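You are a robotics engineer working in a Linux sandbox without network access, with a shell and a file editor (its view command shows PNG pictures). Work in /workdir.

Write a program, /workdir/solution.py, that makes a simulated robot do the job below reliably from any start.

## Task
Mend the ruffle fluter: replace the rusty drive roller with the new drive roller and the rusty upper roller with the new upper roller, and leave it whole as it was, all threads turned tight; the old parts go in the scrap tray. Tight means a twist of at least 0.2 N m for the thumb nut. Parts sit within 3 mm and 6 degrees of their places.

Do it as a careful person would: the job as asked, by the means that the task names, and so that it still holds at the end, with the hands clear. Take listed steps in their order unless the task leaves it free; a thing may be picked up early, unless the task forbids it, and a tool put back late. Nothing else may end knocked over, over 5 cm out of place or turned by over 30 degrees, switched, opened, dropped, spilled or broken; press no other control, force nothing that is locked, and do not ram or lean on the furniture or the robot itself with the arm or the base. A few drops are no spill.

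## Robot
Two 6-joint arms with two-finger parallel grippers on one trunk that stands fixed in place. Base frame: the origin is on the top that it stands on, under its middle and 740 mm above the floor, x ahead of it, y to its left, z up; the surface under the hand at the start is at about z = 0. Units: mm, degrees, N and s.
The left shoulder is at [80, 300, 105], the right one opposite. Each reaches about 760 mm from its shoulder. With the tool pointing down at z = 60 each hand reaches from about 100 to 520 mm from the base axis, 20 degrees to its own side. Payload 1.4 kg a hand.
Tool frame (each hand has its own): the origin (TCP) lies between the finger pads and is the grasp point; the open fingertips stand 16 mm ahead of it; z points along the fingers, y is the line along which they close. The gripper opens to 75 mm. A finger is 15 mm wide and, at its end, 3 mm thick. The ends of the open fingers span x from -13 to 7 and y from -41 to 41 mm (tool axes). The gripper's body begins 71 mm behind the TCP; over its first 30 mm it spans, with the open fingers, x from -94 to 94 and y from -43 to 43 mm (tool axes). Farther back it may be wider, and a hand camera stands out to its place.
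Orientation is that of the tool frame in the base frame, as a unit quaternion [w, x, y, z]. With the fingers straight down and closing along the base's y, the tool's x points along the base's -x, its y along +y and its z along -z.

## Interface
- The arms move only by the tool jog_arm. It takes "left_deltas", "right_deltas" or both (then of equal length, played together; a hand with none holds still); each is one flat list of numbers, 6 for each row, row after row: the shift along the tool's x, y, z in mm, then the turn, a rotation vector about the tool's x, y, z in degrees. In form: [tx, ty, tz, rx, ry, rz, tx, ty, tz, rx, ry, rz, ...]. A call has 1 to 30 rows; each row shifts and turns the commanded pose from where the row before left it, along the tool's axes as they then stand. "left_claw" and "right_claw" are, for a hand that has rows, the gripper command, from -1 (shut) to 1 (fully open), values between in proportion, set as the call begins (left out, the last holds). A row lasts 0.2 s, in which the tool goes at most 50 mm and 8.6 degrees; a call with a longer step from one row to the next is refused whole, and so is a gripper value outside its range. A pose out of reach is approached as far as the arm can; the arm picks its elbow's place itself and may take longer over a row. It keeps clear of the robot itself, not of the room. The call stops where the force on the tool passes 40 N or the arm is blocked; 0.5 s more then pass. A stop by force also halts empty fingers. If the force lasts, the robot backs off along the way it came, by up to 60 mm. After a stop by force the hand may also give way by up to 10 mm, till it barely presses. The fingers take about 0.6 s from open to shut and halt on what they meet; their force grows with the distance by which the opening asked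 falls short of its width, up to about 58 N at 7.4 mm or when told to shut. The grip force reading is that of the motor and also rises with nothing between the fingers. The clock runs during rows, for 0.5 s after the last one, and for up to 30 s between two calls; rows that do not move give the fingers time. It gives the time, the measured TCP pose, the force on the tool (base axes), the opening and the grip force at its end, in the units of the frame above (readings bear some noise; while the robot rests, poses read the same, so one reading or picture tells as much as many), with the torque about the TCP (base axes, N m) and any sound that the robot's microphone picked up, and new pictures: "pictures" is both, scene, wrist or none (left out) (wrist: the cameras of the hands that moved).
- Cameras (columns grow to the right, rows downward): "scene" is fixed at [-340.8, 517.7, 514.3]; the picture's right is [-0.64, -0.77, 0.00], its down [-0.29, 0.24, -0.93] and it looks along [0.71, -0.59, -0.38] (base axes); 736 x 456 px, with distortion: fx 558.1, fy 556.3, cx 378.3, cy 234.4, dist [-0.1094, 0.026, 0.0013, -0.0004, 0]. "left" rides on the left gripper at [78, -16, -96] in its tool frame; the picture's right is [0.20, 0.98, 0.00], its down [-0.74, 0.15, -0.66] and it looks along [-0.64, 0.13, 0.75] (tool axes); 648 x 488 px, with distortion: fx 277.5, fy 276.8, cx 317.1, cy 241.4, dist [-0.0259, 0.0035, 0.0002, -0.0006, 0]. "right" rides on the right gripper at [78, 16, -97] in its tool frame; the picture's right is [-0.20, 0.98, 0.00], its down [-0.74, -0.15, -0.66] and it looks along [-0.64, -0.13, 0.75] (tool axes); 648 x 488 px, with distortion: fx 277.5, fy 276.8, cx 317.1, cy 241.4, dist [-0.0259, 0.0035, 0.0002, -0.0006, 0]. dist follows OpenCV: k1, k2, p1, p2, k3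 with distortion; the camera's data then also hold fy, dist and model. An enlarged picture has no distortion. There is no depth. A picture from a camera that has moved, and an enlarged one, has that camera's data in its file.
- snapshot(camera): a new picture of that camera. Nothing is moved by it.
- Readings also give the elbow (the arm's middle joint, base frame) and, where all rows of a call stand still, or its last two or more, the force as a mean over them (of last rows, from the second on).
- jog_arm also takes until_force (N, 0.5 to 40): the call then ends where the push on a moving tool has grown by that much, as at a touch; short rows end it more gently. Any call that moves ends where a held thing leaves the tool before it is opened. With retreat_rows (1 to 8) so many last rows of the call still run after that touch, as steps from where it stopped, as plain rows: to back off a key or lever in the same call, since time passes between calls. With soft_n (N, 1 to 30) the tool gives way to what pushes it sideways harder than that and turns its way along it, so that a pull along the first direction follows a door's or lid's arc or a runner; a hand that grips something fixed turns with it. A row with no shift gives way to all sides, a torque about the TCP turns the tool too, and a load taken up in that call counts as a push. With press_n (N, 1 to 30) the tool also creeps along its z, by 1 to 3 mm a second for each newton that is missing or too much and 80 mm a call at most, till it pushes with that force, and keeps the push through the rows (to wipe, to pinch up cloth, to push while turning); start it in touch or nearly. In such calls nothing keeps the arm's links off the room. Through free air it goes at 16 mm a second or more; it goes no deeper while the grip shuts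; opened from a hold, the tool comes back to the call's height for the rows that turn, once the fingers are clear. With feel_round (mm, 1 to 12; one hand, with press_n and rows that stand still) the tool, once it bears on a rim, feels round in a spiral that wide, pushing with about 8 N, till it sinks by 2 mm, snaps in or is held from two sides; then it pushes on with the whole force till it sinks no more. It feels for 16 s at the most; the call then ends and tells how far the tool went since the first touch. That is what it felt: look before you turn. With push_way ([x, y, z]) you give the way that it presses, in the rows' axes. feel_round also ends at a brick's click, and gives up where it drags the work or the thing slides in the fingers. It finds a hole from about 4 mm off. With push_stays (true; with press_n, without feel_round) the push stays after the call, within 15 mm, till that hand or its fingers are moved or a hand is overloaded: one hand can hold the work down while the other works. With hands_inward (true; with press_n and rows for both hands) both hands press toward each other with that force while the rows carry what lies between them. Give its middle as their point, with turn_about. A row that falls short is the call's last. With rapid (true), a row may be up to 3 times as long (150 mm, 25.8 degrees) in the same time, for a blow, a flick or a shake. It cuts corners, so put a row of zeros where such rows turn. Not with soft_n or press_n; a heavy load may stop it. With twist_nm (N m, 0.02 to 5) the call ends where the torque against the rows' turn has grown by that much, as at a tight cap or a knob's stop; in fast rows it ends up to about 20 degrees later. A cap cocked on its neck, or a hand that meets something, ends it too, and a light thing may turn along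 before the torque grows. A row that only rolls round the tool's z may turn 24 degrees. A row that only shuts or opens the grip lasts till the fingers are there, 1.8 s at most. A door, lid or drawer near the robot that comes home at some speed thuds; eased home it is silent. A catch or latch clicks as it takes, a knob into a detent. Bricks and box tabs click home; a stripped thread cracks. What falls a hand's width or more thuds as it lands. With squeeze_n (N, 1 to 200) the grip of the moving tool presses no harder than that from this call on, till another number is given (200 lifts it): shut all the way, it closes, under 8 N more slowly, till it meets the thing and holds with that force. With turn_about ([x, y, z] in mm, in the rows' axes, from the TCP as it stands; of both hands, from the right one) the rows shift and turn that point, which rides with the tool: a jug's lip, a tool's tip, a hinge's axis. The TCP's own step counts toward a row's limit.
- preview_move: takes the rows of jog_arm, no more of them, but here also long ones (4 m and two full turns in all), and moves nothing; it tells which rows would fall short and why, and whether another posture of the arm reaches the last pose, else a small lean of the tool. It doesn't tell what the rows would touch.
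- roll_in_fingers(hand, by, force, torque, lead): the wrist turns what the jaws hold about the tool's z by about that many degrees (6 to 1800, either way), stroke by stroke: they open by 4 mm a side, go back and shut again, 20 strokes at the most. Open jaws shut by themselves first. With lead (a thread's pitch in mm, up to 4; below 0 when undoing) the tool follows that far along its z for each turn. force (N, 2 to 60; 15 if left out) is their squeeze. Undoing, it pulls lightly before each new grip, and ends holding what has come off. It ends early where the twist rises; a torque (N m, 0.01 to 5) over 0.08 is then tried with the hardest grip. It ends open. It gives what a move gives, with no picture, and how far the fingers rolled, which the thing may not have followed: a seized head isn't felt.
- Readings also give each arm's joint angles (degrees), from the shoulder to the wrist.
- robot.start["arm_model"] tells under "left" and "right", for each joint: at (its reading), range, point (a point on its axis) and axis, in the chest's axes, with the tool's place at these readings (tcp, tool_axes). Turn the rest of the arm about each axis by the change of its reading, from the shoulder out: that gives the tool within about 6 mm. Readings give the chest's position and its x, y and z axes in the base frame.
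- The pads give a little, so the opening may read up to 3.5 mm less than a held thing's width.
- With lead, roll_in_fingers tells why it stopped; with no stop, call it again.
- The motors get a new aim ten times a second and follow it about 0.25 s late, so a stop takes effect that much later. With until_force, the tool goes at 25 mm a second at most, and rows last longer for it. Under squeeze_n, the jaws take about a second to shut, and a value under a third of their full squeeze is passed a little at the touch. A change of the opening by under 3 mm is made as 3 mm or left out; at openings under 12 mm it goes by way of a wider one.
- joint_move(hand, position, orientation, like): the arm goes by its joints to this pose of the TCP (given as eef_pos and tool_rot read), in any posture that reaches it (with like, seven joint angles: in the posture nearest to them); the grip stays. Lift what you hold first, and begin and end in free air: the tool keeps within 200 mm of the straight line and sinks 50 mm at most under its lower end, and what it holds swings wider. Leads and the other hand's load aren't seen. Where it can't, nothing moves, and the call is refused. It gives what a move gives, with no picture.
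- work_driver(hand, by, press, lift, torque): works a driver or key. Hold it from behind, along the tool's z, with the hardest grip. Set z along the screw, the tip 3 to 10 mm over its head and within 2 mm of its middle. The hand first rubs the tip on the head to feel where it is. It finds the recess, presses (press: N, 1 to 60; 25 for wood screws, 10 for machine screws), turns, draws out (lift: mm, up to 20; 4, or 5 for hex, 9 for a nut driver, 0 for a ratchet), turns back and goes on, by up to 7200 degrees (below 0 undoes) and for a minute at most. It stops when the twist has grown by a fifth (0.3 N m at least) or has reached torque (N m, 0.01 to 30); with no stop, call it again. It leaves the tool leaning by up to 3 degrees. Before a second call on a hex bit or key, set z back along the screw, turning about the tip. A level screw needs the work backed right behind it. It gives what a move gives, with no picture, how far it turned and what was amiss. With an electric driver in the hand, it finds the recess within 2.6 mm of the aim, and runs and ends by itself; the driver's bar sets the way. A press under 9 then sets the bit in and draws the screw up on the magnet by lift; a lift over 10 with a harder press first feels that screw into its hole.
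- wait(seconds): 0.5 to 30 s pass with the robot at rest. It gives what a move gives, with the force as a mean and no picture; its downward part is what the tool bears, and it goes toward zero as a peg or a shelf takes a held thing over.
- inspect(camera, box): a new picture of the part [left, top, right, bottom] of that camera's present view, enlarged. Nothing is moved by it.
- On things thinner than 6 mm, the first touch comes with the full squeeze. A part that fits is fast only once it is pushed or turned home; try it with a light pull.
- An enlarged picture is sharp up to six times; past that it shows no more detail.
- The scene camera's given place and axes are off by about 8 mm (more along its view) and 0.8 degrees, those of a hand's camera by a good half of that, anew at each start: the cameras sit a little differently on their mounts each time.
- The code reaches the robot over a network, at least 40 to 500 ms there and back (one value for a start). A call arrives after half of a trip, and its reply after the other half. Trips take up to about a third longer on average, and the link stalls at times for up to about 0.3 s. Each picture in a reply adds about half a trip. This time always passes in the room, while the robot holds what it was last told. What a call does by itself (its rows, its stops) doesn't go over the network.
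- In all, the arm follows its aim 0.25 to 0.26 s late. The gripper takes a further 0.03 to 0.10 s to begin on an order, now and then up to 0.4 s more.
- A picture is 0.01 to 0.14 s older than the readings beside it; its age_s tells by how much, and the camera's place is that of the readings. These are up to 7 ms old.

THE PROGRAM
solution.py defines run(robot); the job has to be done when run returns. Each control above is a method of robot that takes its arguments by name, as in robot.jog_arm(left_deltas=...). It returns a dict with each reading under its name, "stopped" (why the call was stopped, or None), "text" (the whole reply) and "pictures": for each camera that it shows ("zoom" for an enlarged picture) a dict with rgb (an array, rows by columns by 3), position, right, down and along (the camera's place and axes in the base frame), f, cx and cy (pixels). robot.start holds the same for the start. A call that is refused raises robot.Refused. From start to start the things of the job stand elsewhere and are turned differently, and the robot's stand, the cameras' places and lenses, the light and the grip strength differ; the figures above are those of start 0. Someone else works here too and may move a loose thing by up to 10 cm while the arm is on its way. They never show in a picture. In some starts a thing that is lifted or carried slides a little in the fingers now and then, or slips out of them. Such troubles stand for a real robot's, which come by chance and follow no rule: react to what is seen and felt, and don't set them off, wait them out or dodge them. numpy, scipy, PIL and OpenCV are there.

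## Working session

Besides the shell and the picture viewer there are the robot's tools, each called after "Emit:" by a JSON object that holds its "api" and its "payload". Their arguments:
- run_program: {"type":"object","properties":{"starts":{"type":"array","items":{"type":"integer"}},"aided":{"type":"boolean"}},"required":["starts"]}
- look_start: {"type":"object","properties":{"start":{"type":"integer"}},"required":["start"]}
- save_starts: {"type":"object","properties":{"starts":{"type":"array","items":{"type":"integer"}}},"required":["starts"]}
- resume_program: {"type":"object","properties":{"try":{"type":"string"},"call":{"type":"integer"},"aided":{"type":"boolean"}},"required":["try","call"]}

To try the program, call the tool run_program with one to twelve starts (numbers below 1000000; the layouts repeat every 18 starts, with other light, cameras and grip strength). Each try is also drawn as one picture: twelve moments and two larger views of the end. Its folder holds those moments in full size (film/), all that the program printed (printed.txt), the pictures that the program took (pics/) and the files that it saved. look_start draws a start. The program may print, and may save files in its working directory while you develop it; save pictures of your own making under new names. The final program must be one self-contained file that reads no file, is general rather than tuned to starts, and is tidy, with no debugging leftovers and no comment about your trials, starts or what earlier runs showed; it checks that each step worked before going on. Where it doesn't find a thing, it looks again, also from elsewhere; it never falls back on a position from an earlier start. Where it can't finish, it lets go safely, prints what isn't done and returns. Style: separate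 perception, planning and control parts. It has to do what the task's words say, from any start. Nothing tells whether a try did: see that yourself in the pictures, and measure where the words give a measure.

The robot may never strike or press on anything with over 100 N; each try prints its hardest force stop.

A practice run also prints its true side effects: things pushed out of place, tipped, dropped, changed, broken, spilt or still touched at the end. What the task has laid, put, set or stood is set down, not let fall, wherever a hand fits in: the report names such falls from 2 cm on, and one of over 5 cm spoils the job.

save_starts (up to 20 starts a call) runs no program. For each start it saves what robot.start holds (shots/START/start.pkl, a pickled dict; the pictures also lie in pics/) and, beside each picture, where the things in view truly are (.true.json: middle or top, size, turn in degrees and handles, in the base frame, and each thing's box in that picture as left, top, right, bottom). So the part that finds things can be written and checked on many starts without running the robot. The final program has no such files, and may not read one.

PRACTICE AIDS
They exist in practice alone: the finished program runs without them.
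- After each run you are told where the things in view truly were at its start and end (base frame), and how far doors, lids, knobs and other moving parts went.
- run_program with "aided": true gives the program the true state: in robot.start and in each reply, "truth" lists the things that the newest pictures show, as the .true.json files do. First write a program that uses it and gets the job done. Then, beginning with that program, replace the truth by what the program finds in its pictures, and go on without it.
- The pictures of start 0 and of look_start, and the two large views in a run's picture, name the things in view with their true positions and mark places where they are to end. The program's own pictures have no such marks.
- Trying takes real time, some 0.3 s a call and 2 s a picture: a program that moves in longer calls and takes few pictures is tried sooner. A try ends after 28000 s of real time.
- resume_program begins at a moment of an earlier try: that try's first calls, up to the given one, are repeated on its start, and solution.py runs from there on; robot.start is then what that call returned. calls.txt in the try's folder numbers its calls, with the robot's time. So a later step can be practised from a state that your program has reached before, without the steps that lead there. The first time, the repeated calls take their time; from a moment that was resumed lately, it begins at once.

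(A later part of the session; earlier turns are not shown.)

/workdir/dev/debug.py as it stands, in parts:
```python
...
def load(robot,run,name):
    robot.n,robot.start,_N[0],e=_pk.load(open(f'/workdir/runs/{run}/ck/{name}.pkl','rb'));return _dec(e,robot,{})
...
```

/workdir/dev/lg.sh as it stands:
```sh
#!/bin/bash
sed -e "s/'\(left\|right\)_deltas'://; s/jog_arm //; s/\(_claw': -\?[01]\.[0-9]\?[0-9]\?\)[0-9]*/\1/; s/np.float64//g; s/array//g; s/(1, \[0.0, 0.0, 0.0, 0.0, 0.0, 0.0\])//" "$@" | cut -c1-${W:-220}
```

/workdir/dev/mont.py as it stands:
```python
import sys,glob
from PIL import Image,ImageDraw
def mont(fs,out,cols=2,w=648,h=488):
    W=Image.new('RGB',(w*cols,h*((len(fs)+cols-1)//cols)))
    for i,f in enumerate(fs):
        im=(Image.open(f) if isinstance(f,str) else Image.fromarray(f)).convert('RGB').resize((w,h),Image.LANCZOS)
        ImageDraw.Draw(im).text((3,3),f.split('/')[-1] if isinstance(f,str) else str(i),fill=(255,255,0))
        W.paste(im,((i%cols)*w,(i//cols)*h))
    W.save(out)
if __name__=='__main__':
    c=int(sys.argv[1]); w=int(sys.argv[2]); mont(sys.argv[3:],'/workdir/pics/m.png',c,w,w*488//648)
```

View /workdir/pics/m.png

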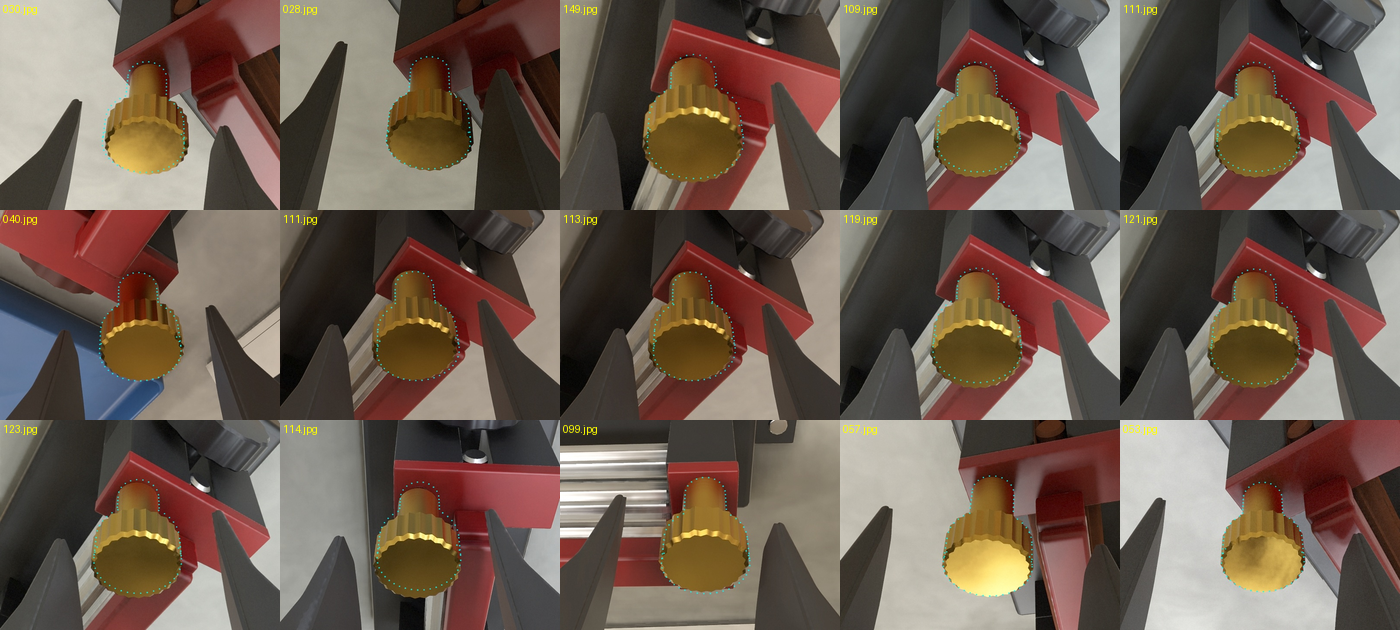

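```bash
cd /workdir && W=140 dev/lg.sh runs/028_start54/log.txt | sed -n '226,314p' | grep -v '^  #\|^>' | head -40; python3 dev/mont.py 3 450 runs/028_start54/fits/{106,107,112}.jpg
```

```text
  fit98 score 0.65 n584 f278 d[-2.9 -0.4 -0.5  0.1  0.2 -0.3] sd[0.1 0.2 0.3 0.1 0.1 0.1] 2.0s
  fit99 score 0.51 n70 f1032 d[-0.1  0.   0.5 -0.  -0.   0. ] sd[0.2 0.3 0.5 0.2 0.2 0.1] 0.4s
  = spot left thumb nut True [-21.0, 74.0, 96.1, -0.0, -0.0, 0.0]  err[-0.1, 0.0, 1.1] tilt0 
  fit100 score 0.65 n577 f278 d[ 0.5  0.1 -0.1  0.   0.1  0. ] sd[0.1 0.2 0.3 0.1 0.1 0.1] 1.1s
  fit101 score 0.44 n70 f1025 d[-0.1  0.   0.  -0.  -0.   0. ] sd[0.2 0.3 0.5 0.2 0.2 0.1] 0.1s
  = spot left thumb nut False [-21.0, 74.0, 97.7, -0.0, -0.0, 0.0]  err[-0.0, 0.0, 0.7] tilt0 
!! expect the left thumb nut is not where it was call 154
  fit102 score 0.77 n594 f278 d[-0.5 -0.1 -0.1 -0.1  0.1 -0. ] sd[0.1 0.1 0.2 0.1 0.1 0.1] 4.1s
  fit103 score 0.78 n69 f739 d[-0.6 -0.7 -0.   0.  -0.   0. ] sd[0.3 0.4 0.4 0.2 0.2 8. ] 1.4s
  fit104 score 0.77 n69 f739 d[-0.7 -0.7 -0.   0.  -0.   0. ] sd[0.3 0.4 0.4 0.2 0.2 8. ] 0.8s
  fit105 score 0.82 n68 f744 d[ 0.7  1.5  0.   0.  -0.  -0. ] sd[0.3 0.4 0.4 0.2 0.2 8. ] 0.9s
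  = sight left thumb nut [-20.3, 75.5, 112.0] [-20.3, 75.5, 95.0, -0.0, -0.0, 0.0]  err[0.7, 1.5, -2.0] tilt0 
  = transfer (left,[-1.0, 1.6, 40.4, 84.7, 146.7, -8.9],[-190.0, 240.0, 0.0, 0.0, 0.0, 30.0],True)
  fit106 score 0.70 n697 f278 d[ 3.  -0.2  0.8 -0.1 -0.3  0.3] sd[0.1 0.2 0.3 0.1 0.1 0.1] 3.0s
  fit107 score 0.40 n65 f1038 d[-0.3 -0.5  0.   0.  -0.   0. ] sd[0.3 0.5 0.4 0.2 0.2 0.3] 0.3s
  = spot left thumb nut False [-20.3, 75.5, 95.0, -0.0, -0.0, 0.0]  err[0.7, 1.5, -2.0] tilt0 
!! expect the left thumb nut is not where it was call 169
  fit108 score 0.74 n584 f278 d[ 0.1 -0.2  0.1 -0.   0.  -0. ] sd[0.1 0.1 0.2 0.1 0.1 0.1] 3.2s
  fit109 score 0.78 n69 f744 d[ 0. -0.  0.  0. -0.  0.] sd[0.3 0.3 0.4 0.2 0.2 8. ] 1.8s
  fit110 score 0.80 n69 f744 d[-0. -0.  0.  0. -0.  0.] sd[0.3 0.3 0.4 0.2 0.2 8. ] 1.7s
  = sight left thumb nut [-20.3, 75.4, 112.0] [-20.3, 75.4, 95.0, 0.0, -0.0, 0.0]  err[0.7, 1.4, -2.0] tilt0 
  = transfer (left,[-1.0, 1.6, 40.4, 84.7, 146.7, -8.9],[-190.0, 240.0, 0.0, 0.0, 0.0, 30.0],True)
  fit111 score 0.70 n675 f278 d[ 0.  -0.1  0.2 -0.1 -0.1  0. ] sd[0.1 0.2 0.3 0.1 0.1 0.1] 1.9s
  fit112 score 0.38 n64 f1038 d[-0.3 -0.6  0.   0.  -0.   0. ] sd[0.4 0.5 0.4 0.2 0.2 0.3] 0.1s
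  = spot left thumb nut False [-20.3, 75.4, 95.0, 0.0, -0.0, 0.0]  err[0.7, 1.4, -2.0] tilt0 
!! expect the left thumb nut is not where it was call 183
```

View /workdir/pics/m.png

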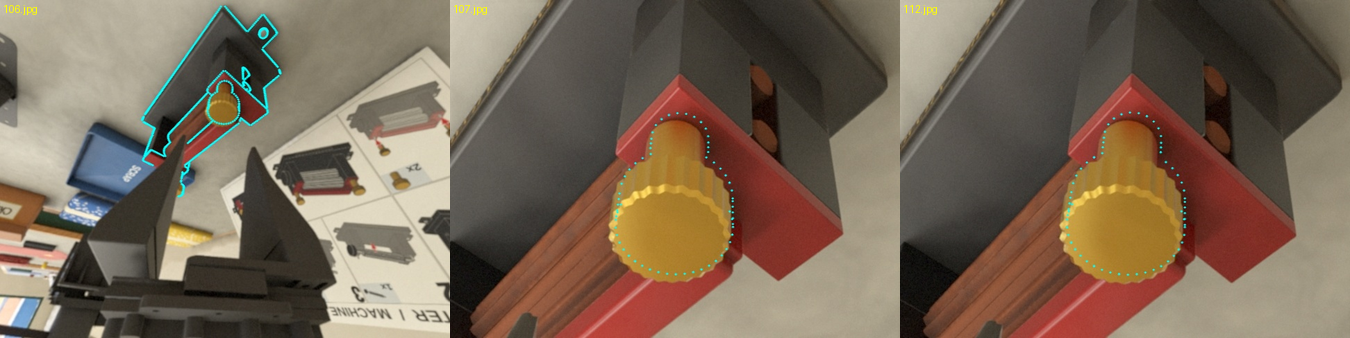

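```bash
cd /workdir && f(){ W=150 dev/lg.sh runs/028_start$1/log.txt | sed -n "$2p" | grep -v "^  fit\|^>>>>>\|${3:-zzz}"; }; echo 45; f 45 511,572 '^  #'; echo 58; f 58 416,460 '^  #.*claw'
```

```text
45
!! expect the new drive roller is not where it was call 318
>> free_hand
>> fit new drive roller
>>>> search new drive roller [-188.9, 169.8, 35.7, -0.0, 0.3, 43.7]
  = sight new drive roller [-105.6, 201.0, 36.2] [-108.3, 209.4, 35.4, -0.0, 0.3, 23.8]  err[0.5, -0.2, 0.4] tilt90 
>>> pick new drive roller ([0.0, 0.0, 52.0, 0.0, 0.0, 0.0])
>>>> reach_for new drive roller ([0.0, 0.0, 52.0, 0.0, 0.0, 0.0])
  = transfer (right,[-0.0, -2.2, 5.6, -115.2, 115.2, 22.4],[0.0, 0.0, 52.0, 0.0, 0.0, 0.0],True)
  = spot new drive roller True [-111.4, 209.7, 35.4, -0.1, 0.3, 23.8]  err[-2.5, -0.0, 0.4] tilt90 
  = spot new drive roller True [-113.0, 210.5, 35.5, -0.1, 0.3, 24.0]  err[-4.1, 0.8, 0.5] tilt90 
>>>> lift right new drive roller
>>> seat right new drive roller [0.0, 0.0, 52.0, 0.0, 0.0, 0.0]
>>>> hover right new drive roller [0.0, 0.0, 130.0, 0.0, 0.0, 0.0]
  = gauge new drive roller True [1.3, -3.9, 137.5, -15.9, 0.9, -1.2]  err[-1.8, 2.0, 19.1] tilt89 grip [-6.7, 0.1, -8.6, 106.8, -105.1, -35.8]
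  = gauge new drive roller False [-0.9, -2.8, 111.5, -0.9, 0.6, -0.3]  err[-0.9, -2.3, 19.7] tilt102 grip [-6.7, 0.1, -8.6, 106.8, -105.1, -35.8]
!! seat the new drive roller lies badly in the hand call 344
>> free_hand
>>> lift right new drive roller
>>> refuge right new drive roller
!! refuge there is no place to set the new drive roller down call 346
58
!! hover a part slipped from the right hand call 271
>> free_hand
  #272 t478.5 { (1, [-1.6, 1.7, -0.2, -0.3, -0.4, 0.3])} -> p[326.7, -77.4, 200.5] F[-3.8, -2.8, -5.4] M[0.07, -0.06, 0.04] op0.0 g39.9  
  #273 t479.6 { (2, [-9.6, -3.0, -26.2, 4.3, -3.9, -0.2])} -> p[326.6, -76.0, 224.1] F[-1.5, -1.1, -3.6] M[0.06, 0.03, 0.07] op0.0 g39.8  
  #275 t481.8 { (1, [-0.0, -0.0, -0.0, 0.0, -0.0, -0.0])} -> p[327.2, -75.4, 226.1] F[0.3, 0.4, -2.4] M[0.01, -0.02, 0.03] op44.8 g0.1  
>> scrap rusty drive roller
  #277 t485.5 { (9, [65.1, 1.2, 19.0, 3.6, 8.9, 45.6])} -> p[305.5, -128.2, 194.4] F[1.9, 1.6, 1.6] M[0.03, 0.04, 0.03] op74.8 g0.1  
  = sight rusty drive roller [63.0, -115.4, 27.4] [68.2, -107.3, 25.7, -9.8, 2.7, -32.6]  err[-1.0, -1.4, 2.4] tilt81 
>>> pick rusty drive roller ([-30.7, -275.4, 21.6, -3.7, 0.5, -14.7],[-35.7, -294.4, 21.7, -0.6, -4.4, 165.3])
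>>>> reach_for rusty drive roller ([-30.7, -275.4, 21.6, -3.7, 0.5, -14.7],[-35.7, -294.4, 21.7, -0.6, -4.4, 165.3])
  = transfer (left,[-0.0, 22.2, 5.6, 115.2, 115.2, -22.4],[-30.7, -275.4, 21.6, -3.7, 0.5, -14.7],True)
  #283 t500.9 { (17, [140.6, -252.6, 5.7, 6.7, 7.8, 37.4])} -> p[276.2, -405.3, 179.5] F[3.8, -2.1, 3.4] M[0.12, 0.08, 0.01] op74.8 g0.0  
  #285 t507.4 { (23, [-381.5, -130.5, 268.1, 43.6, -28.6, 114.9])} -> p[391.2, -40.0, 77.3] F[-0.9, 0.5, 0.7] M[0.04, 0.03, 0.03] op47.5 g0.0  
  = spot rusty drive roller True [67.7, -107.1, 22.9, -9.1, 2.6, -32.3]  err[-1.4, -1.2, -0.5] tilt81 
  #287 t510.4 { (5, [28.4, -3.1, 42.0, 0.2, 1.1, -1.7])} -> p[391.2, -40.4, 24.8] F[2.3, -1.2, 2.0] M[0.03, 0.14, -0.03] op47.5 g0.0  
  = spot rusty drive roller True [67.5, -107.9, 23.0, -9.4, 2.7, -32.3]  err[-1.7, -2.1, -0.3] tilt81 
  #289 t512.7 { (1, [-6.4, -1.3, -3.4, 0.7, -0.9, 0.3])} -> p[389.6, -40.4, 25.4] F[-6.7, 4.5, -1.7] M[0.02, -0.07, 0.04] op47.5 g0.1  
>>>> lift left rusty drive roller
  #291 t515.4 { (2, [-13.9, 1.5, -20.8, -0.9, -0.1, 0.6])} -> p[385.3, -34.8, 34.4] F[2.6, -1.0, -3.9] M[0.02, -0.04, -0.06] op27.6 g51.5  
>>> hover left rusty drive roller [-30.7, -275.4, 141.6, -3.7, 0.5, -14.7]
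  #292 t519.0 { (14, [-208.2, -33.2, 23.7, -14.6, 2.1, -13.0])} -> p[302.9, -173.8, 173.0] F[-0.3, 0.5, -2.3] M[0.15, 0.03, -0.1] op27.6 g52.5  left h
!! hover the left arm was held up call 292
>> free_hand
  #293 t519.9 { } -> p[302.9, -173.8, 172.8] F[-0.2, 1.7, -2.3] M[0.16, 0.0, -0.06] op27.6 g51.7  
```

```bash
cd /workdir && grep -h "#292 \|#324 \|#351 \|#357 " runs/028_start58/log.txt | sed 's/.*-> //' | cut -c1-420; W=170 dev/lg.sh runs/028_start45/log.txt | sed -n 548,566p; python3 dev/mont.py 3 480 $(grep -B3 "= gauge new drive" runs/028_start45/log.txt | grep -o "fit[0-9]*" | sed -n '1,4p' | sed 's/fit\(.*\)/runs\/028_start45\/fits\/\1.jpg/' | head -3)
```

```text
p[302.9, -173.8, 173.0] F[-0.3, 0.5, -2.3] M[0.15, 0.03, -0.1] op27.6 g52.5  left hand out of reach, approached as far as the arm can: row 12 (row 12: the arm can't take that pose from this posture; short by 36.0 mm and 3.0 degrees)
p[290.8, -205.6, 77.1] F[-3.4, 5.0, -4.3] M[0.11, -0.12, 0.11] op27.6 g51.9  left hand out of reach, approached as far as the arm can: row 4 (row 4: the arm can't take that pose from this posture; short by 17.0 mm and 2.0 degrees)
p[289.3, -202.6, 65.9] F[-0.4, -0.9, -1.6] M[0.17, -0.1, 0.02] op27.6 g51.9  left hand out of reach, approached as far as the arm can: row 5 (row 5: the arm can't take that pose from this posture; short by 8.0 mm and 1.0 degrees)
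p[477.6, 404.6, 157.8] F[-2.4, -1.3, 1.6] M[0.13, 0.21, 0.03] op27.6 g52.6  left hand out of reach, approached as far as the arm can: row 13 (row 13: joint 4 at its end (1 is at the shoulder); short by 20.0 mm and 7.0 degrees)
  #335 t640.9 { (4, [5.8, -0.5, 37.5, 0.6, -0.7, -0.0])} -> p[204.5, 212.5, 46.3] F[0.8, -1.2, -0.1] M[-0.02, -0.09, 0.07] op47.5 g0.0  
  fit138 score 0.72 n249 f361 d[-2.   2.1  0.3 -0.1 -0.   0.3] sd[0.1 0.2 0.3 0.2 0.3 0.1] 1.3s
  = spot new drive roller True [-113.0, 210.5, 35.5, -0.1, 0.3, 24.0]  err[-4.1, 0.8, 0.5] tilt90 
  #337 t642.4 { (1, [-2.4, 3.5, 0.7, -0.3, 0.2, -0.1])} -> p[200.5, 213.3, 48.4] F[-5.5, -13.8, -3.6] M[0.16, -0.01, 0.06] op47.5 g0.0  
  #338 t643.9 {'right_claw': -1.0,  } -> p[199.8, 214.4, 50.3] F[1.3, 5.2, 2.0] M[-0.16, 0.04, 0.05] op27.6 g54.6  
>>>> lift right new drive roller
  #339 t644.9 { (2, [-4.1, 1.1, -11.9, -0.4, 0.4, 0.2])} -> p[199.2, 211.2, 52.9] F[0.1, -2.1, -3.5] M[0.13, 0.11, 0.05] op27.6 g53.9  
>>> seat right new drive roller [0.0, 0.0, 52.0, 0.0, 0.0, 0.0]
>>>> hover right new drive roller [0.0, 0.0, 130.0, 0.0, 0.0, 0.0]
  #340 t649.3 { (18, [168.3, -67.8, -188.4, 13.3, 0.3, 19.8])} -> p[315.5, -2.3, 131.9] F[4.7, 5.2, 0.4] M[-0.03, 0.08, -0.09] op27.6 g54.2  
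  fit139 score 0.54 n198 f341 d[ 0.2 -0.9 -1.2  2.1  0.   0.3] sd[0.3 0.5 0.6 0.3 0.6 0.3] 1.3s
  fit140 score 0.63 n43 f341 d[ -0.1   0.7  16.  -15.2  -0.   -0.9] sd[0.5 0.5 0.2 0.2 1.  0.3] 4.4s
  = gauge new drive roller True [1.3, -3.9, 137.5, -15.9, 0.9, -1.2]  err[-1.8, 2.0, 19.1] tilt89 grip [-6.7, 0.1, -8.6, 106.8, -105.1, -35.8]
  #342 t652.1 { (3, [7.2, -1.2, 26.4, 0.8, -15.9, -1.9])} -> p[312.7, 0.5, 105.1] F[2.2, 3.4, 0.0] M[-0.42, 0.13, -0.22] op27.6 g53.1  
  fit141 score 0.85 n94 f278 d[-1.9 -2.3 -1.9 -0.3  0.4 -0.3] sd[0.4 1.6 1.3 0.2 0.2 0.1] 1.7s
  fit142 score 0.34 n35 f265 d[-0.2  0.6  0.1 -0.4 -0.1 -0.3] sd[0.5 1.9 2.1 1.3 0.6 0.3] 0.9s
  fit143 score 0.49 n114 f265 d[-0.1 -7.1  1.7 29.7  0.3 -0. ] sd[0.4 1.2 1.5 0.6 0.9 0.6] 1.9s
  = gauge new drive roller False [-0.9, -2.8, 111.5, -0.9, 0.6, -0.3]  err[-0.9, -2.3, 19.7] tilt102 grip [-6.7, 0.1, -8.6, 106.8, -105.1, -35.8]
!! seat the new drive roller lies badly in the hand call 344
```

View /workdir/pics/m.png

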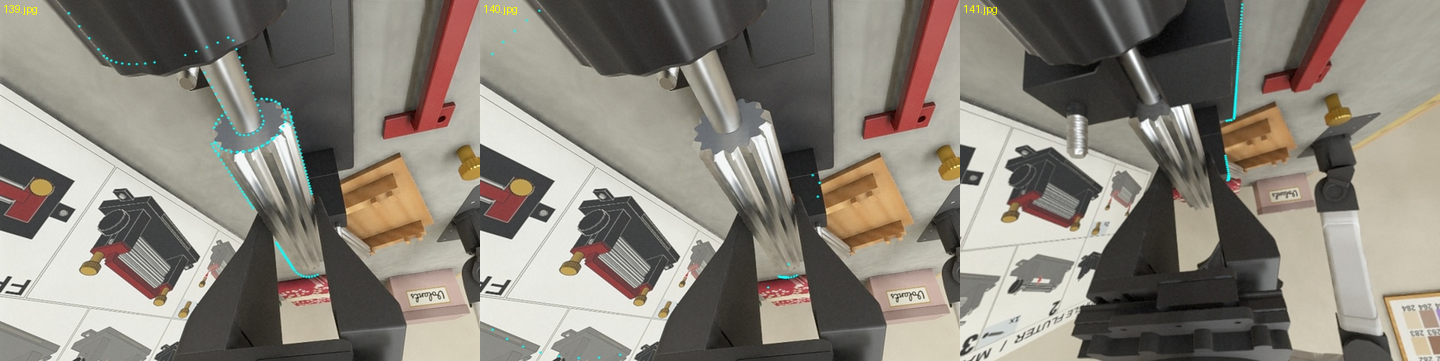

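```bash
cd /workdir/dev && cat > t34.py <<'EOF'
from lib import *
run,h=sys.argv[1:3]
for n in map(int,sys.argv[3:]):
    name,kw,o=pickle.load(open(f'/workdir/runs/{run}/rec/{n:04d}.pkl','rb'))
    if h+'_joint angles' in o: print(n,o[h+'_joint angles'],o[h+'_eef_pos'],o[h+'_contact_force'],(o['stopped'] or '')[:60],[l[-90:] for l in o['text'].split('\n') if 'out of reach' in l])
EOF
python3 t34.py 028_start58 left 291 292 293 294 295 322 323 324 349 350 351 352 353 354 355 356 357 358 359 360 361; python3 -c "
import pickle;s=pickle.load(open('/workdir/shots/0/start.pkl','rb'));print(s['arm_model']['left']['range'])"; W=170 ./lg.sh ../runs/028_start58/log.txt | sed -n 568,583p | grep -v "^  #"
```

```text
291 [39.4, 45.2, 0.0, 62.8, 69.5, 57.7, -82.6] [385.3, -34.8, 34.4] [2.6, -1.0, -3.9]  []
292 [59.8, 52.2, 0.0, 20.0, 78.8, 70.3, -42.4] [302.9, -173.8, 173.0] [-0.3, 0.5, -2.3]  ["(row 12: the arm can't take that pose from this posture; short by 36.0 mm and 3.0 degrees)"]
293 [59.8, 52.2, 0.0, 20.0, 78.8, 70.3, -42.4] [302.9, -173.8, 172.8] [-0.2, 1.7, -2.3]  []
294 [59.7, 51.5, 0.0, 20.4, 80.0, 70.3, -42.5] [300.6, -167.9, 174.7] [-1.7, 3.0, -4.3]  []
295 [-27.6, -33.5, 0.0, 152.3, 53.7, 53.8, -85.4] [217.3, 311.3, 27.2] [1.0, 0.9, 0.4]  []
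324 [63.1, 63.7, 0.0, 19.1, 74.1, 72.8, -38.9] [290.8, -205.6, 77.1] [-3.4, 5.0, -4.3]  [" (row 4: the arm can't take that pose from this posture; short by 17.0 mm and 2.0 degrees)"]
351 [63.1, 64.8, 0.0, 19.2, 74.7, 72.9, -38.8] [289.3, -202.6, 65.9] [-0.4, -0.9, -1.6]  ["5 (row 5: the arm can't take that pose from this posture; short by 8.0 mm and 1.0 degrees)"]
352 [63.1, 64.8, 0.0, 19.3, 74.7, 72.9, -38.8] [289.3, -202.6, 65.8] [0.1, -0.6, -1.8]  []
353 [63.1, 65.1, 0.0, 17.0, 76.9, 72.9, -38.8] [288.3, -199.0, 72.2] [-1.4, 0.9, -3.3]  []
354 [-17.8, -27.4, 0.0, 138.8, 63.6, 64.0, -78.6] [223.4, 316.6, 63.3] [0.8, 1.6, 0.0]  []
355 [-17.8, -22.9, 0.0, 145.1, 55.0, 63.4, -79.3] [223.4, 314.8, 26.1] [-1.2, 2.0, -0.5]  []
357 [-18.6, 11.0, 0.0, 155.2, -82.5, 64.2, -78.4] [477.6, 404.6, 157.8] [-2.4, -1.3, 1.6]  ['w 13 (row 13: joint 4 at its end (1 is at the shoulder); short by 20.0 mm and 7.0 degrees)']
358 [-18.8, 28.6, 0.0, 128.1, -41.4, 63.8, -79.6] [557.8, 432.8, 24.6] [2.9, 0.7, -1.8] stopped in row 8 (left hand): the force on the tool passed i []
359 [-18.8, 31.4, 0.0, 117.0, -27.7, 62.9, -82.0] [584.7, 439.3, 24.0] [0.0, -0.3, 1.5] stopped in row 5 (left hand): the force on the tool passed i []
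360 [-19.1, 35.3, 0.0, 104.9, -14.7, 61.4, -84.0] [610.9, 447.0, 26.9] [2.2, 1.0, -1.5] stopped in row 5 (left hand): the force on the tool passed i []
361 [-19.1, 36.7, 0.0, 98.6, -4.6, 60.9, -84.5] [615.0, 446.8, 24.9] [-0.8, 0.0, 1.2] stopped in row 4 (left hand): the force on the tool passed i []
[[-148.0, 173.0], [-88.0, 118.0], [0.0, 0.0], [2.0, 175.0], [-88.0, 88.0], [2.0, 178.0], [-118.0, 118.0]]
!! hover the left arm was held up call 351
>> free_hand
>>> lift left rusty drive roller
>>> refuge left rusty drive roller
>>> set_down left rusty drive roller [-79.9, 253.9, 17.3, -3.1, -0.8, 27.4]
>>>> hover left rusty drive roller [-79.9, 253.9, 42.3, -3.1, -0.8, 27.4]
  fit109 score 0.84 n150 f349 d[-0.1  0.5  0.1  0.3 -0.   0. ] sd[0.1 0.4 0.3 0.2 0.6 0.1] 1.4s
  = gauge rusty drive roller True [-79.4, 246.6, 20.0, -4.2, 1.3, 27.6]  err[-0.8, -1.0, -4.4] tilt86 grip [-19.3, 0.4, 11.9, -114.7, -115.5, 22.5]
!! set_down the left arm was held up call 357
>> free_hand
```

```bash
cd /workdir && f(){ W=${4:-150} dev/lg.sh runs/028_start$1/log.txt | sed -n "$2p" | grep -v "^  fit\|^>>>>>\|${3:-zzz}"; }; echo 49; f 49 1008,1021 zzz 260; echo 64; f 64 978,1008 zzz 230; echo 53; f 53 945,980 'zzz' 140
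```

```text
49
  #608 t1324.1 { (21, [30.3, 310.0, 10.9, -10.4, 7.1, -57.2])} -> p[280.1, 402.1, 177.5] F[-3.3, -3.9, -1.2] M[0.03, 0.0, 0.06] op74.5 g0.0  
  #609 t1325.3 {'right_claw': 0.21,  } -> p[261.9, -400.0, 180.6] F[1.9, -0.4, 0.9] M[-0.04, -0.02, 0.01] op43.7 g0.0  
  #610 t1332.5 { (30, [73.2, 481.3, 120.8, -8.0, -5.1, -3.5])} -> p[197.7, 96.4, 67.5] F[1.0, 3.7, 6.5] M[-0.17, -0.47, -0.13] op43.7 g0.0  
  = spot right thumb nut True [-141.1, 101.2, 6.5, -29.1, 75.4, -27.4]  err[0.6, 1.5, -1.5] tilt75 
  #612 t1335.2 { (4, [9.6, -1.6, 44.0, -0.3, 0.8, -3.8])} -> p[201.9, 95.2, 59.1] F[-5.5, -4.8, 18.5] M[0.03, -1.76, -0.85] op44.3 g2.4  
  = spot right thumb nut True [-141.3, 101.1, 6.1, -29.4, 74.8, -27.7]  err[0.4, 1.5, -1.7] tilt75 
  #614 t1337.9 { (4, [7.8, 0.1, 36.1, -0.3, 3.2, -1.2])} -> p[202.0, 94.6, 52.6] F[-12.4, -13.3, 31.3] M[0.04, -3.2, -1.36] op44.6 g4.2  
  #615 t1339.2 { (3, [10.7, 4.1, 28.3, -0.7, 3.6, -1.0])} -> p[204.1, 85.4, 59.0] F[-0.7, -0.7, 1.9] M[-0.09, -0.07, -0.09] op43.7 g0.1 stopped in row 2 (right hand): the force on the tool passed its limit at 42 N (the readings are from after the stop); the co
!! reach_for the right arm was held up call 615
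>> free_hand
  #616 t1340.4 { } -> p[202.9, 92.9, 60.0] F[-1.0, -1.7, 1.1] M[-0.08, 0.0, -0.07] op43.7 g0.0  stops so far: 1, the hardest at 42 N
64
>> screw_on right thumb nut
>>> pick right thumb nut ([21.0, -74.0, 95.0, 0.0, 0.0, 0.0])
>>>> reach_for right thumb nut ([21.0, -74.0, 95.0, 0.0, 0.0, 0.0])
  = transfer (left,[-6.9, 0.0, 33.0, -155.9, -0.0, -90.0],[-110.0, -116.4, 6.7, -58.1, 58.1, 75.7],False)
  #600 t1113.5 {'left_claw': 0.21,  } -> p[241.4, 117.4, 180.2] F[-1.2, 2.0, -2.1] M[0.0, 0.0, -0.04] op46.7 g0.0  
  #601 t1118.5 { (21, [104.2, -316.7, 92.0, 3.0, -12.0, 13.8])} -> p[29.3, -123.5, 67.1] F[0.8, 1.9, -0.7] M[0.03, -0.01, -0.05] op46.7 g0.0  
  = spot right thumb nut True [-197.4, -181.1, 6.7, -90.8, 29.1, 118.3]  err[4.2, -6.5, 0.1] tilt75 
  #603 t1120.9 { (4, [3.3, 2.1, 45.4, 0.2, 0.4, 0.5])} -> p[34.4, -129.1, 28.8] F[-2.0, -3.7, 5.8] M[-0.05, 0.03, 0.02] op46.7 g0.1  
  = spot right thumb nut True [-196.0, -180.5, 6.7, -90.8, 29.2, 118.3]  err[5.7, -6.0, 0.1] tilt75 
  #605 t1122.4 { (1, [-2.2, 5.4, 4.9, -0.6, -0.4, -0.7])} -> p[34.7, -128.7, 28.3] F[-1.4, -0.7, 7.0] M[-0.07, 0.08, -0.09] op46.7 g0.1  
  #606 t1123.3 { (1, [0.2, 3.6, 4.9, -0.8, 0.1, -0.0])} -> p[34.7, -128.1, 28.1] F[-2.7, -3.6, 11.1] M[-0.01, 0.1, -0.04] op46.7 g0.0  
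  #607 t1124.2 { (1, [-0.1, 3.1, 4.8, -0.8, 0.1, -0.0])} -> p[34.9, -128.0, 27.8] F[-2.4, -0.4, 10.2] M[0.24, -0.07, -0.01] op46.7 g0.1  
  #608 t1125.1 { (1, [-0.2, 3.0, 4.5, -0.9, -0.1, 0.1])} -> p[34.9, -127.9, 27.7] F[-3.4, 1.4, 10.2] M[0.23, -0.08, 0.0] op46.7 g0.1  
!! reach_for the left hand does not get to the right thumb nut call 608
>> free_hand
  #609 t1126.0 { (1, [0.1, -6.5, -12.7, 1.7, -0.1, 0.1])} -> p[34.7, -128.2, 28.2] F[-1.3, 0.9, 6.2] M[0.22, 0.03, -0.04] op46.7 g0.0  
  #610 t1126.9 {'left_claw': 0.24,  } -> p[34.7, -128.2, 28.2] F[-0.9, 0.6, 6.9] M[0.21, -0.05, 0.02] op46.7 g0.0  
  #611 t1128.7 { (5, [-20.0, -2.1, -64.3, 0.5, -0.4, -0.1])} -> p[39.7, -124.0, 69.6] F[0.2, 4.5, -3.4] M[-0.08, 0.04, -0.01] op46.7 g0.0  
>> screw_on right thumb nut
>>> pick right thumb nut ([21.0, -74.0, 95.0, 0.0, 0.0, 0.0])
>>>> reach_for right thumb nut ([21.0, -74.0, 95.0, 0.0, 0.0, 0.0])
  = transfer (left,[-8.0, -0.0, 29.0, 127.3, -0.0, 127.3],[-131.6, 88.4, 6.7, -29.4, 70.9, 38.3],False)
  #612 t1150.6 {'left_claw': 0.21,  } -> p[39.1, -125.4, 72.1] F[-0.6, -1.4, -0.9] M[0.03, 0.09, -0.06] op46.7 g0.1  
  #613 t1154.7 { (15, [-42.6, 21.4, 22.5, 2.7, 27.2, -4.0])} -> p[46.2, -127.1, 67.3] F[1.4, -5.1, 1.4] M[0.07, 0.07, 0.06] op46.7 g0.1  
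  = spot right thumb nut True [-205.3, -176.9, 6.7, -91.3, 28.6, 118.9]  err[-3.8, -2.5, 0.1] tilt75 
  #615 t1156.8 { (5, [3.5, -4.3, 53.5, -1.9, 3.3, -1.1])} -> p[41.0, -126.3, 43.7] F[0.6, 3.4, 0.0] M[-0.02, 0.03, -0.06] op46.7 g0.0  left hand out of reach, approached as far as the arm can: row 3 (row 3: the arm would meet the 
!! reach_for the left arm was held up call 615
>> free_hand
53
  = gauge right thumb nut True [22.8, -71.0, 135.5, 0.9, -1.5, 0.4]  err[2.4, 0.7, -2.5] tilt0 grip [1.0, -0.2, 40.3, 67.3, -162.5, -2.7]
  #597 t991.2 { (2, [0.2, -1.7, 18.9, -0.1, 0.7, 0.6])} -> p[330.5, -69.3, 157.7] F[1.0, 1.5, 2.4] M[-0.08, 0.05, -0.03] op24.6 g49.9  
  = gauge right thumb nut True [22.3, -75.1, 116.7, -0.4, 0.1, 0.2]  err[1.4, -0.0, -1.3] tilt1 grip [1.0, -0.3, 40.5, 67.3, -162.4, -2.8]
  #600 t994.1 { (1, [0.6, 4.2, -0.7, -0.0, -1.1, 0.3])} -> p[328.9, -69.1, 148.5] F[-0.7, 1.5, -1.1] M[-0.06, -0.03, 0.0] op24.6 g49.9  
  #601 t994.9 { (1, [-0.9, 0.5, -3.7, 0.0, -0.7, -0.3])} -> p[328.1, -67.6, 152.3] F[0.9, -0.1, -2.2] M[-0.02, -0.03, 0.03] op24.6 g50.3  
>>>> lower_in right right thumb nut [21.0, -74.0, 101.0, -0.0, -0.0, -0.0]
  #602 t996.1 { (3, [1.9, -3.0, 12.5, 0.0, 0.4, -0.4])} -> p[327.0, -69.2, 146.7] F[5.0, 3.4, 6.2] M[-0.06, 0.04, -0.02] op24.6 g50.4  
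  #603 t997.3 { (3, [0.9, -0.7, 13.3, -0.1, 1.3, 0.1])} -> p[327.4, -70.0, 146.1] F[2.8, 2.7, 10.9] M[-0.04, 0.07, -0.02] op24.6 g49.7  
  = gauge right thumb nut True [19.9, -76.6, 105.4, -0.2, 0.0, -0.1]  err[0.9, -0.5, -1.6] tilt1 grip [1.4, -0.2, 40.3, 67.1, -161.9, -3.1]
  = seat right thumb nut None [22.3, -74.9, 101.0, -0.2, 0.0, -0.1]  err[3.3, 1.2, -6.0] tilt1 grip [-1.1, -0.7, 44.9, 67.1, -161.9, -3.1]
>>> screw_down right right thumb nut [-0.5, -0.5, 40.5, -66.7, 161.1, 3.5]
  #606 t1002.2 {'rapid': True, 'twist_nm': 0.2,  (7, [6.8, 3.8, -14.3, 9.2, -1.1, 90.7])} -> p[325.6, -64.8, 147.7] F[1.6, 1.5, 2.0] M[0.07,
>>>> regrip right right thumb nut [20.5, -74.5, 135.5, -66.6, 161.2, 3.5] -90.0 90 False
  #607 t1003.8 {'right_claw': 0.60,  } -> p[325.6, -64.2, 147.9] F[0.7, 0.7, 1.8] M[0.03, 0.04, -0.04] op59.6 g0.1  heard: thud
  #608 t1007.1 {'rapid': True,  (13, [4.7, 13.6, 0.6, -20.1, 0.5, -180.4])} -> p[327.8, -66.3, 141.8] F[3.9, 3.1, 1.7] M[0.02, -0.08, -0.03]
  #609 t1008.3 {'right_claw': -1.0,  } -> p[325.2, -67.7, 141.0] F[1.0, 1.1, -0.5] M[-0.01, -0.05, -0.05] op0.0 g39.1  
!! check_held the right thumb nut is not in the hand call 609
>> free_hand
  #610 t1009.1 { (1, [2.3, -0.2, 1.8, -0.1, 0.5, 0.3])} -> p[325.9, -67.6, 140.5] F[-1.2, -1.5, -1.1] M[-0.03, 0.01, 0.0] op0.0 g38.1  
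  #611 t1010.2 { (2, [-3.1, 0.4, -25.5, 1.8, 0.5, 0.1])} -> p[325.3, -68.8, 157.9] F[0.4, -0.3, -3.3] M[0.08, -0.01, 0.04] op0.0 g38.2  
  #612 t1011.2 {'right_claw': 0.19,  } -> p[324.5, -69.0, 160.0] F[2.2, 0.4, -1.8] M[0.03, -0.01, 0.06] op44.8 g0.0  
  #613 t1012.3 { (2, [-2.4, -1.4, -21.9, 4.1, 0.6, -0.3])} -> p[324.2, -68.5, 184.5] F[3.8, 2.9, 3.3] M[0.02, 0.13, -0.02] op44.8 g0.0  
>> screw_on right thumb nut
>>> reach_for right thumb nut ([21.0, -74.0, 95.0, 0.0, 0.0, 0.0])
  = transfer (right,[-0.5, -0.5, 40.5, -66.7, 161.1, 3.5],[21.0, -74.0, 95.0, 0.0, 0.0, -0.0],True)
  #614 t1013.3 {'right_claw': 0.21,  } -> p[324.1, -68.4, 184.4] F[1.6, 0.4, 0.4] M[0.07, 0.02, 0.03] op44.8 g0.2  
  #615 t1016.8 { (14, [-0.1, 3.5, 4.4, 5.7, 0.5, 90.6])} -> p[330.1, -66.3, 186.4] F[-3.2, -2.7, -2.2] M[0.03, 0.01, 0.04] op44.8 g0.1  
  = spot right thumb nut False [21.0, -74.0, 100.7, 0.0, 0.0, -0.1]  err[42.0, -148.0, 5.7] tilt0 
!! expect the right thumb nut is not where it was call 617
```

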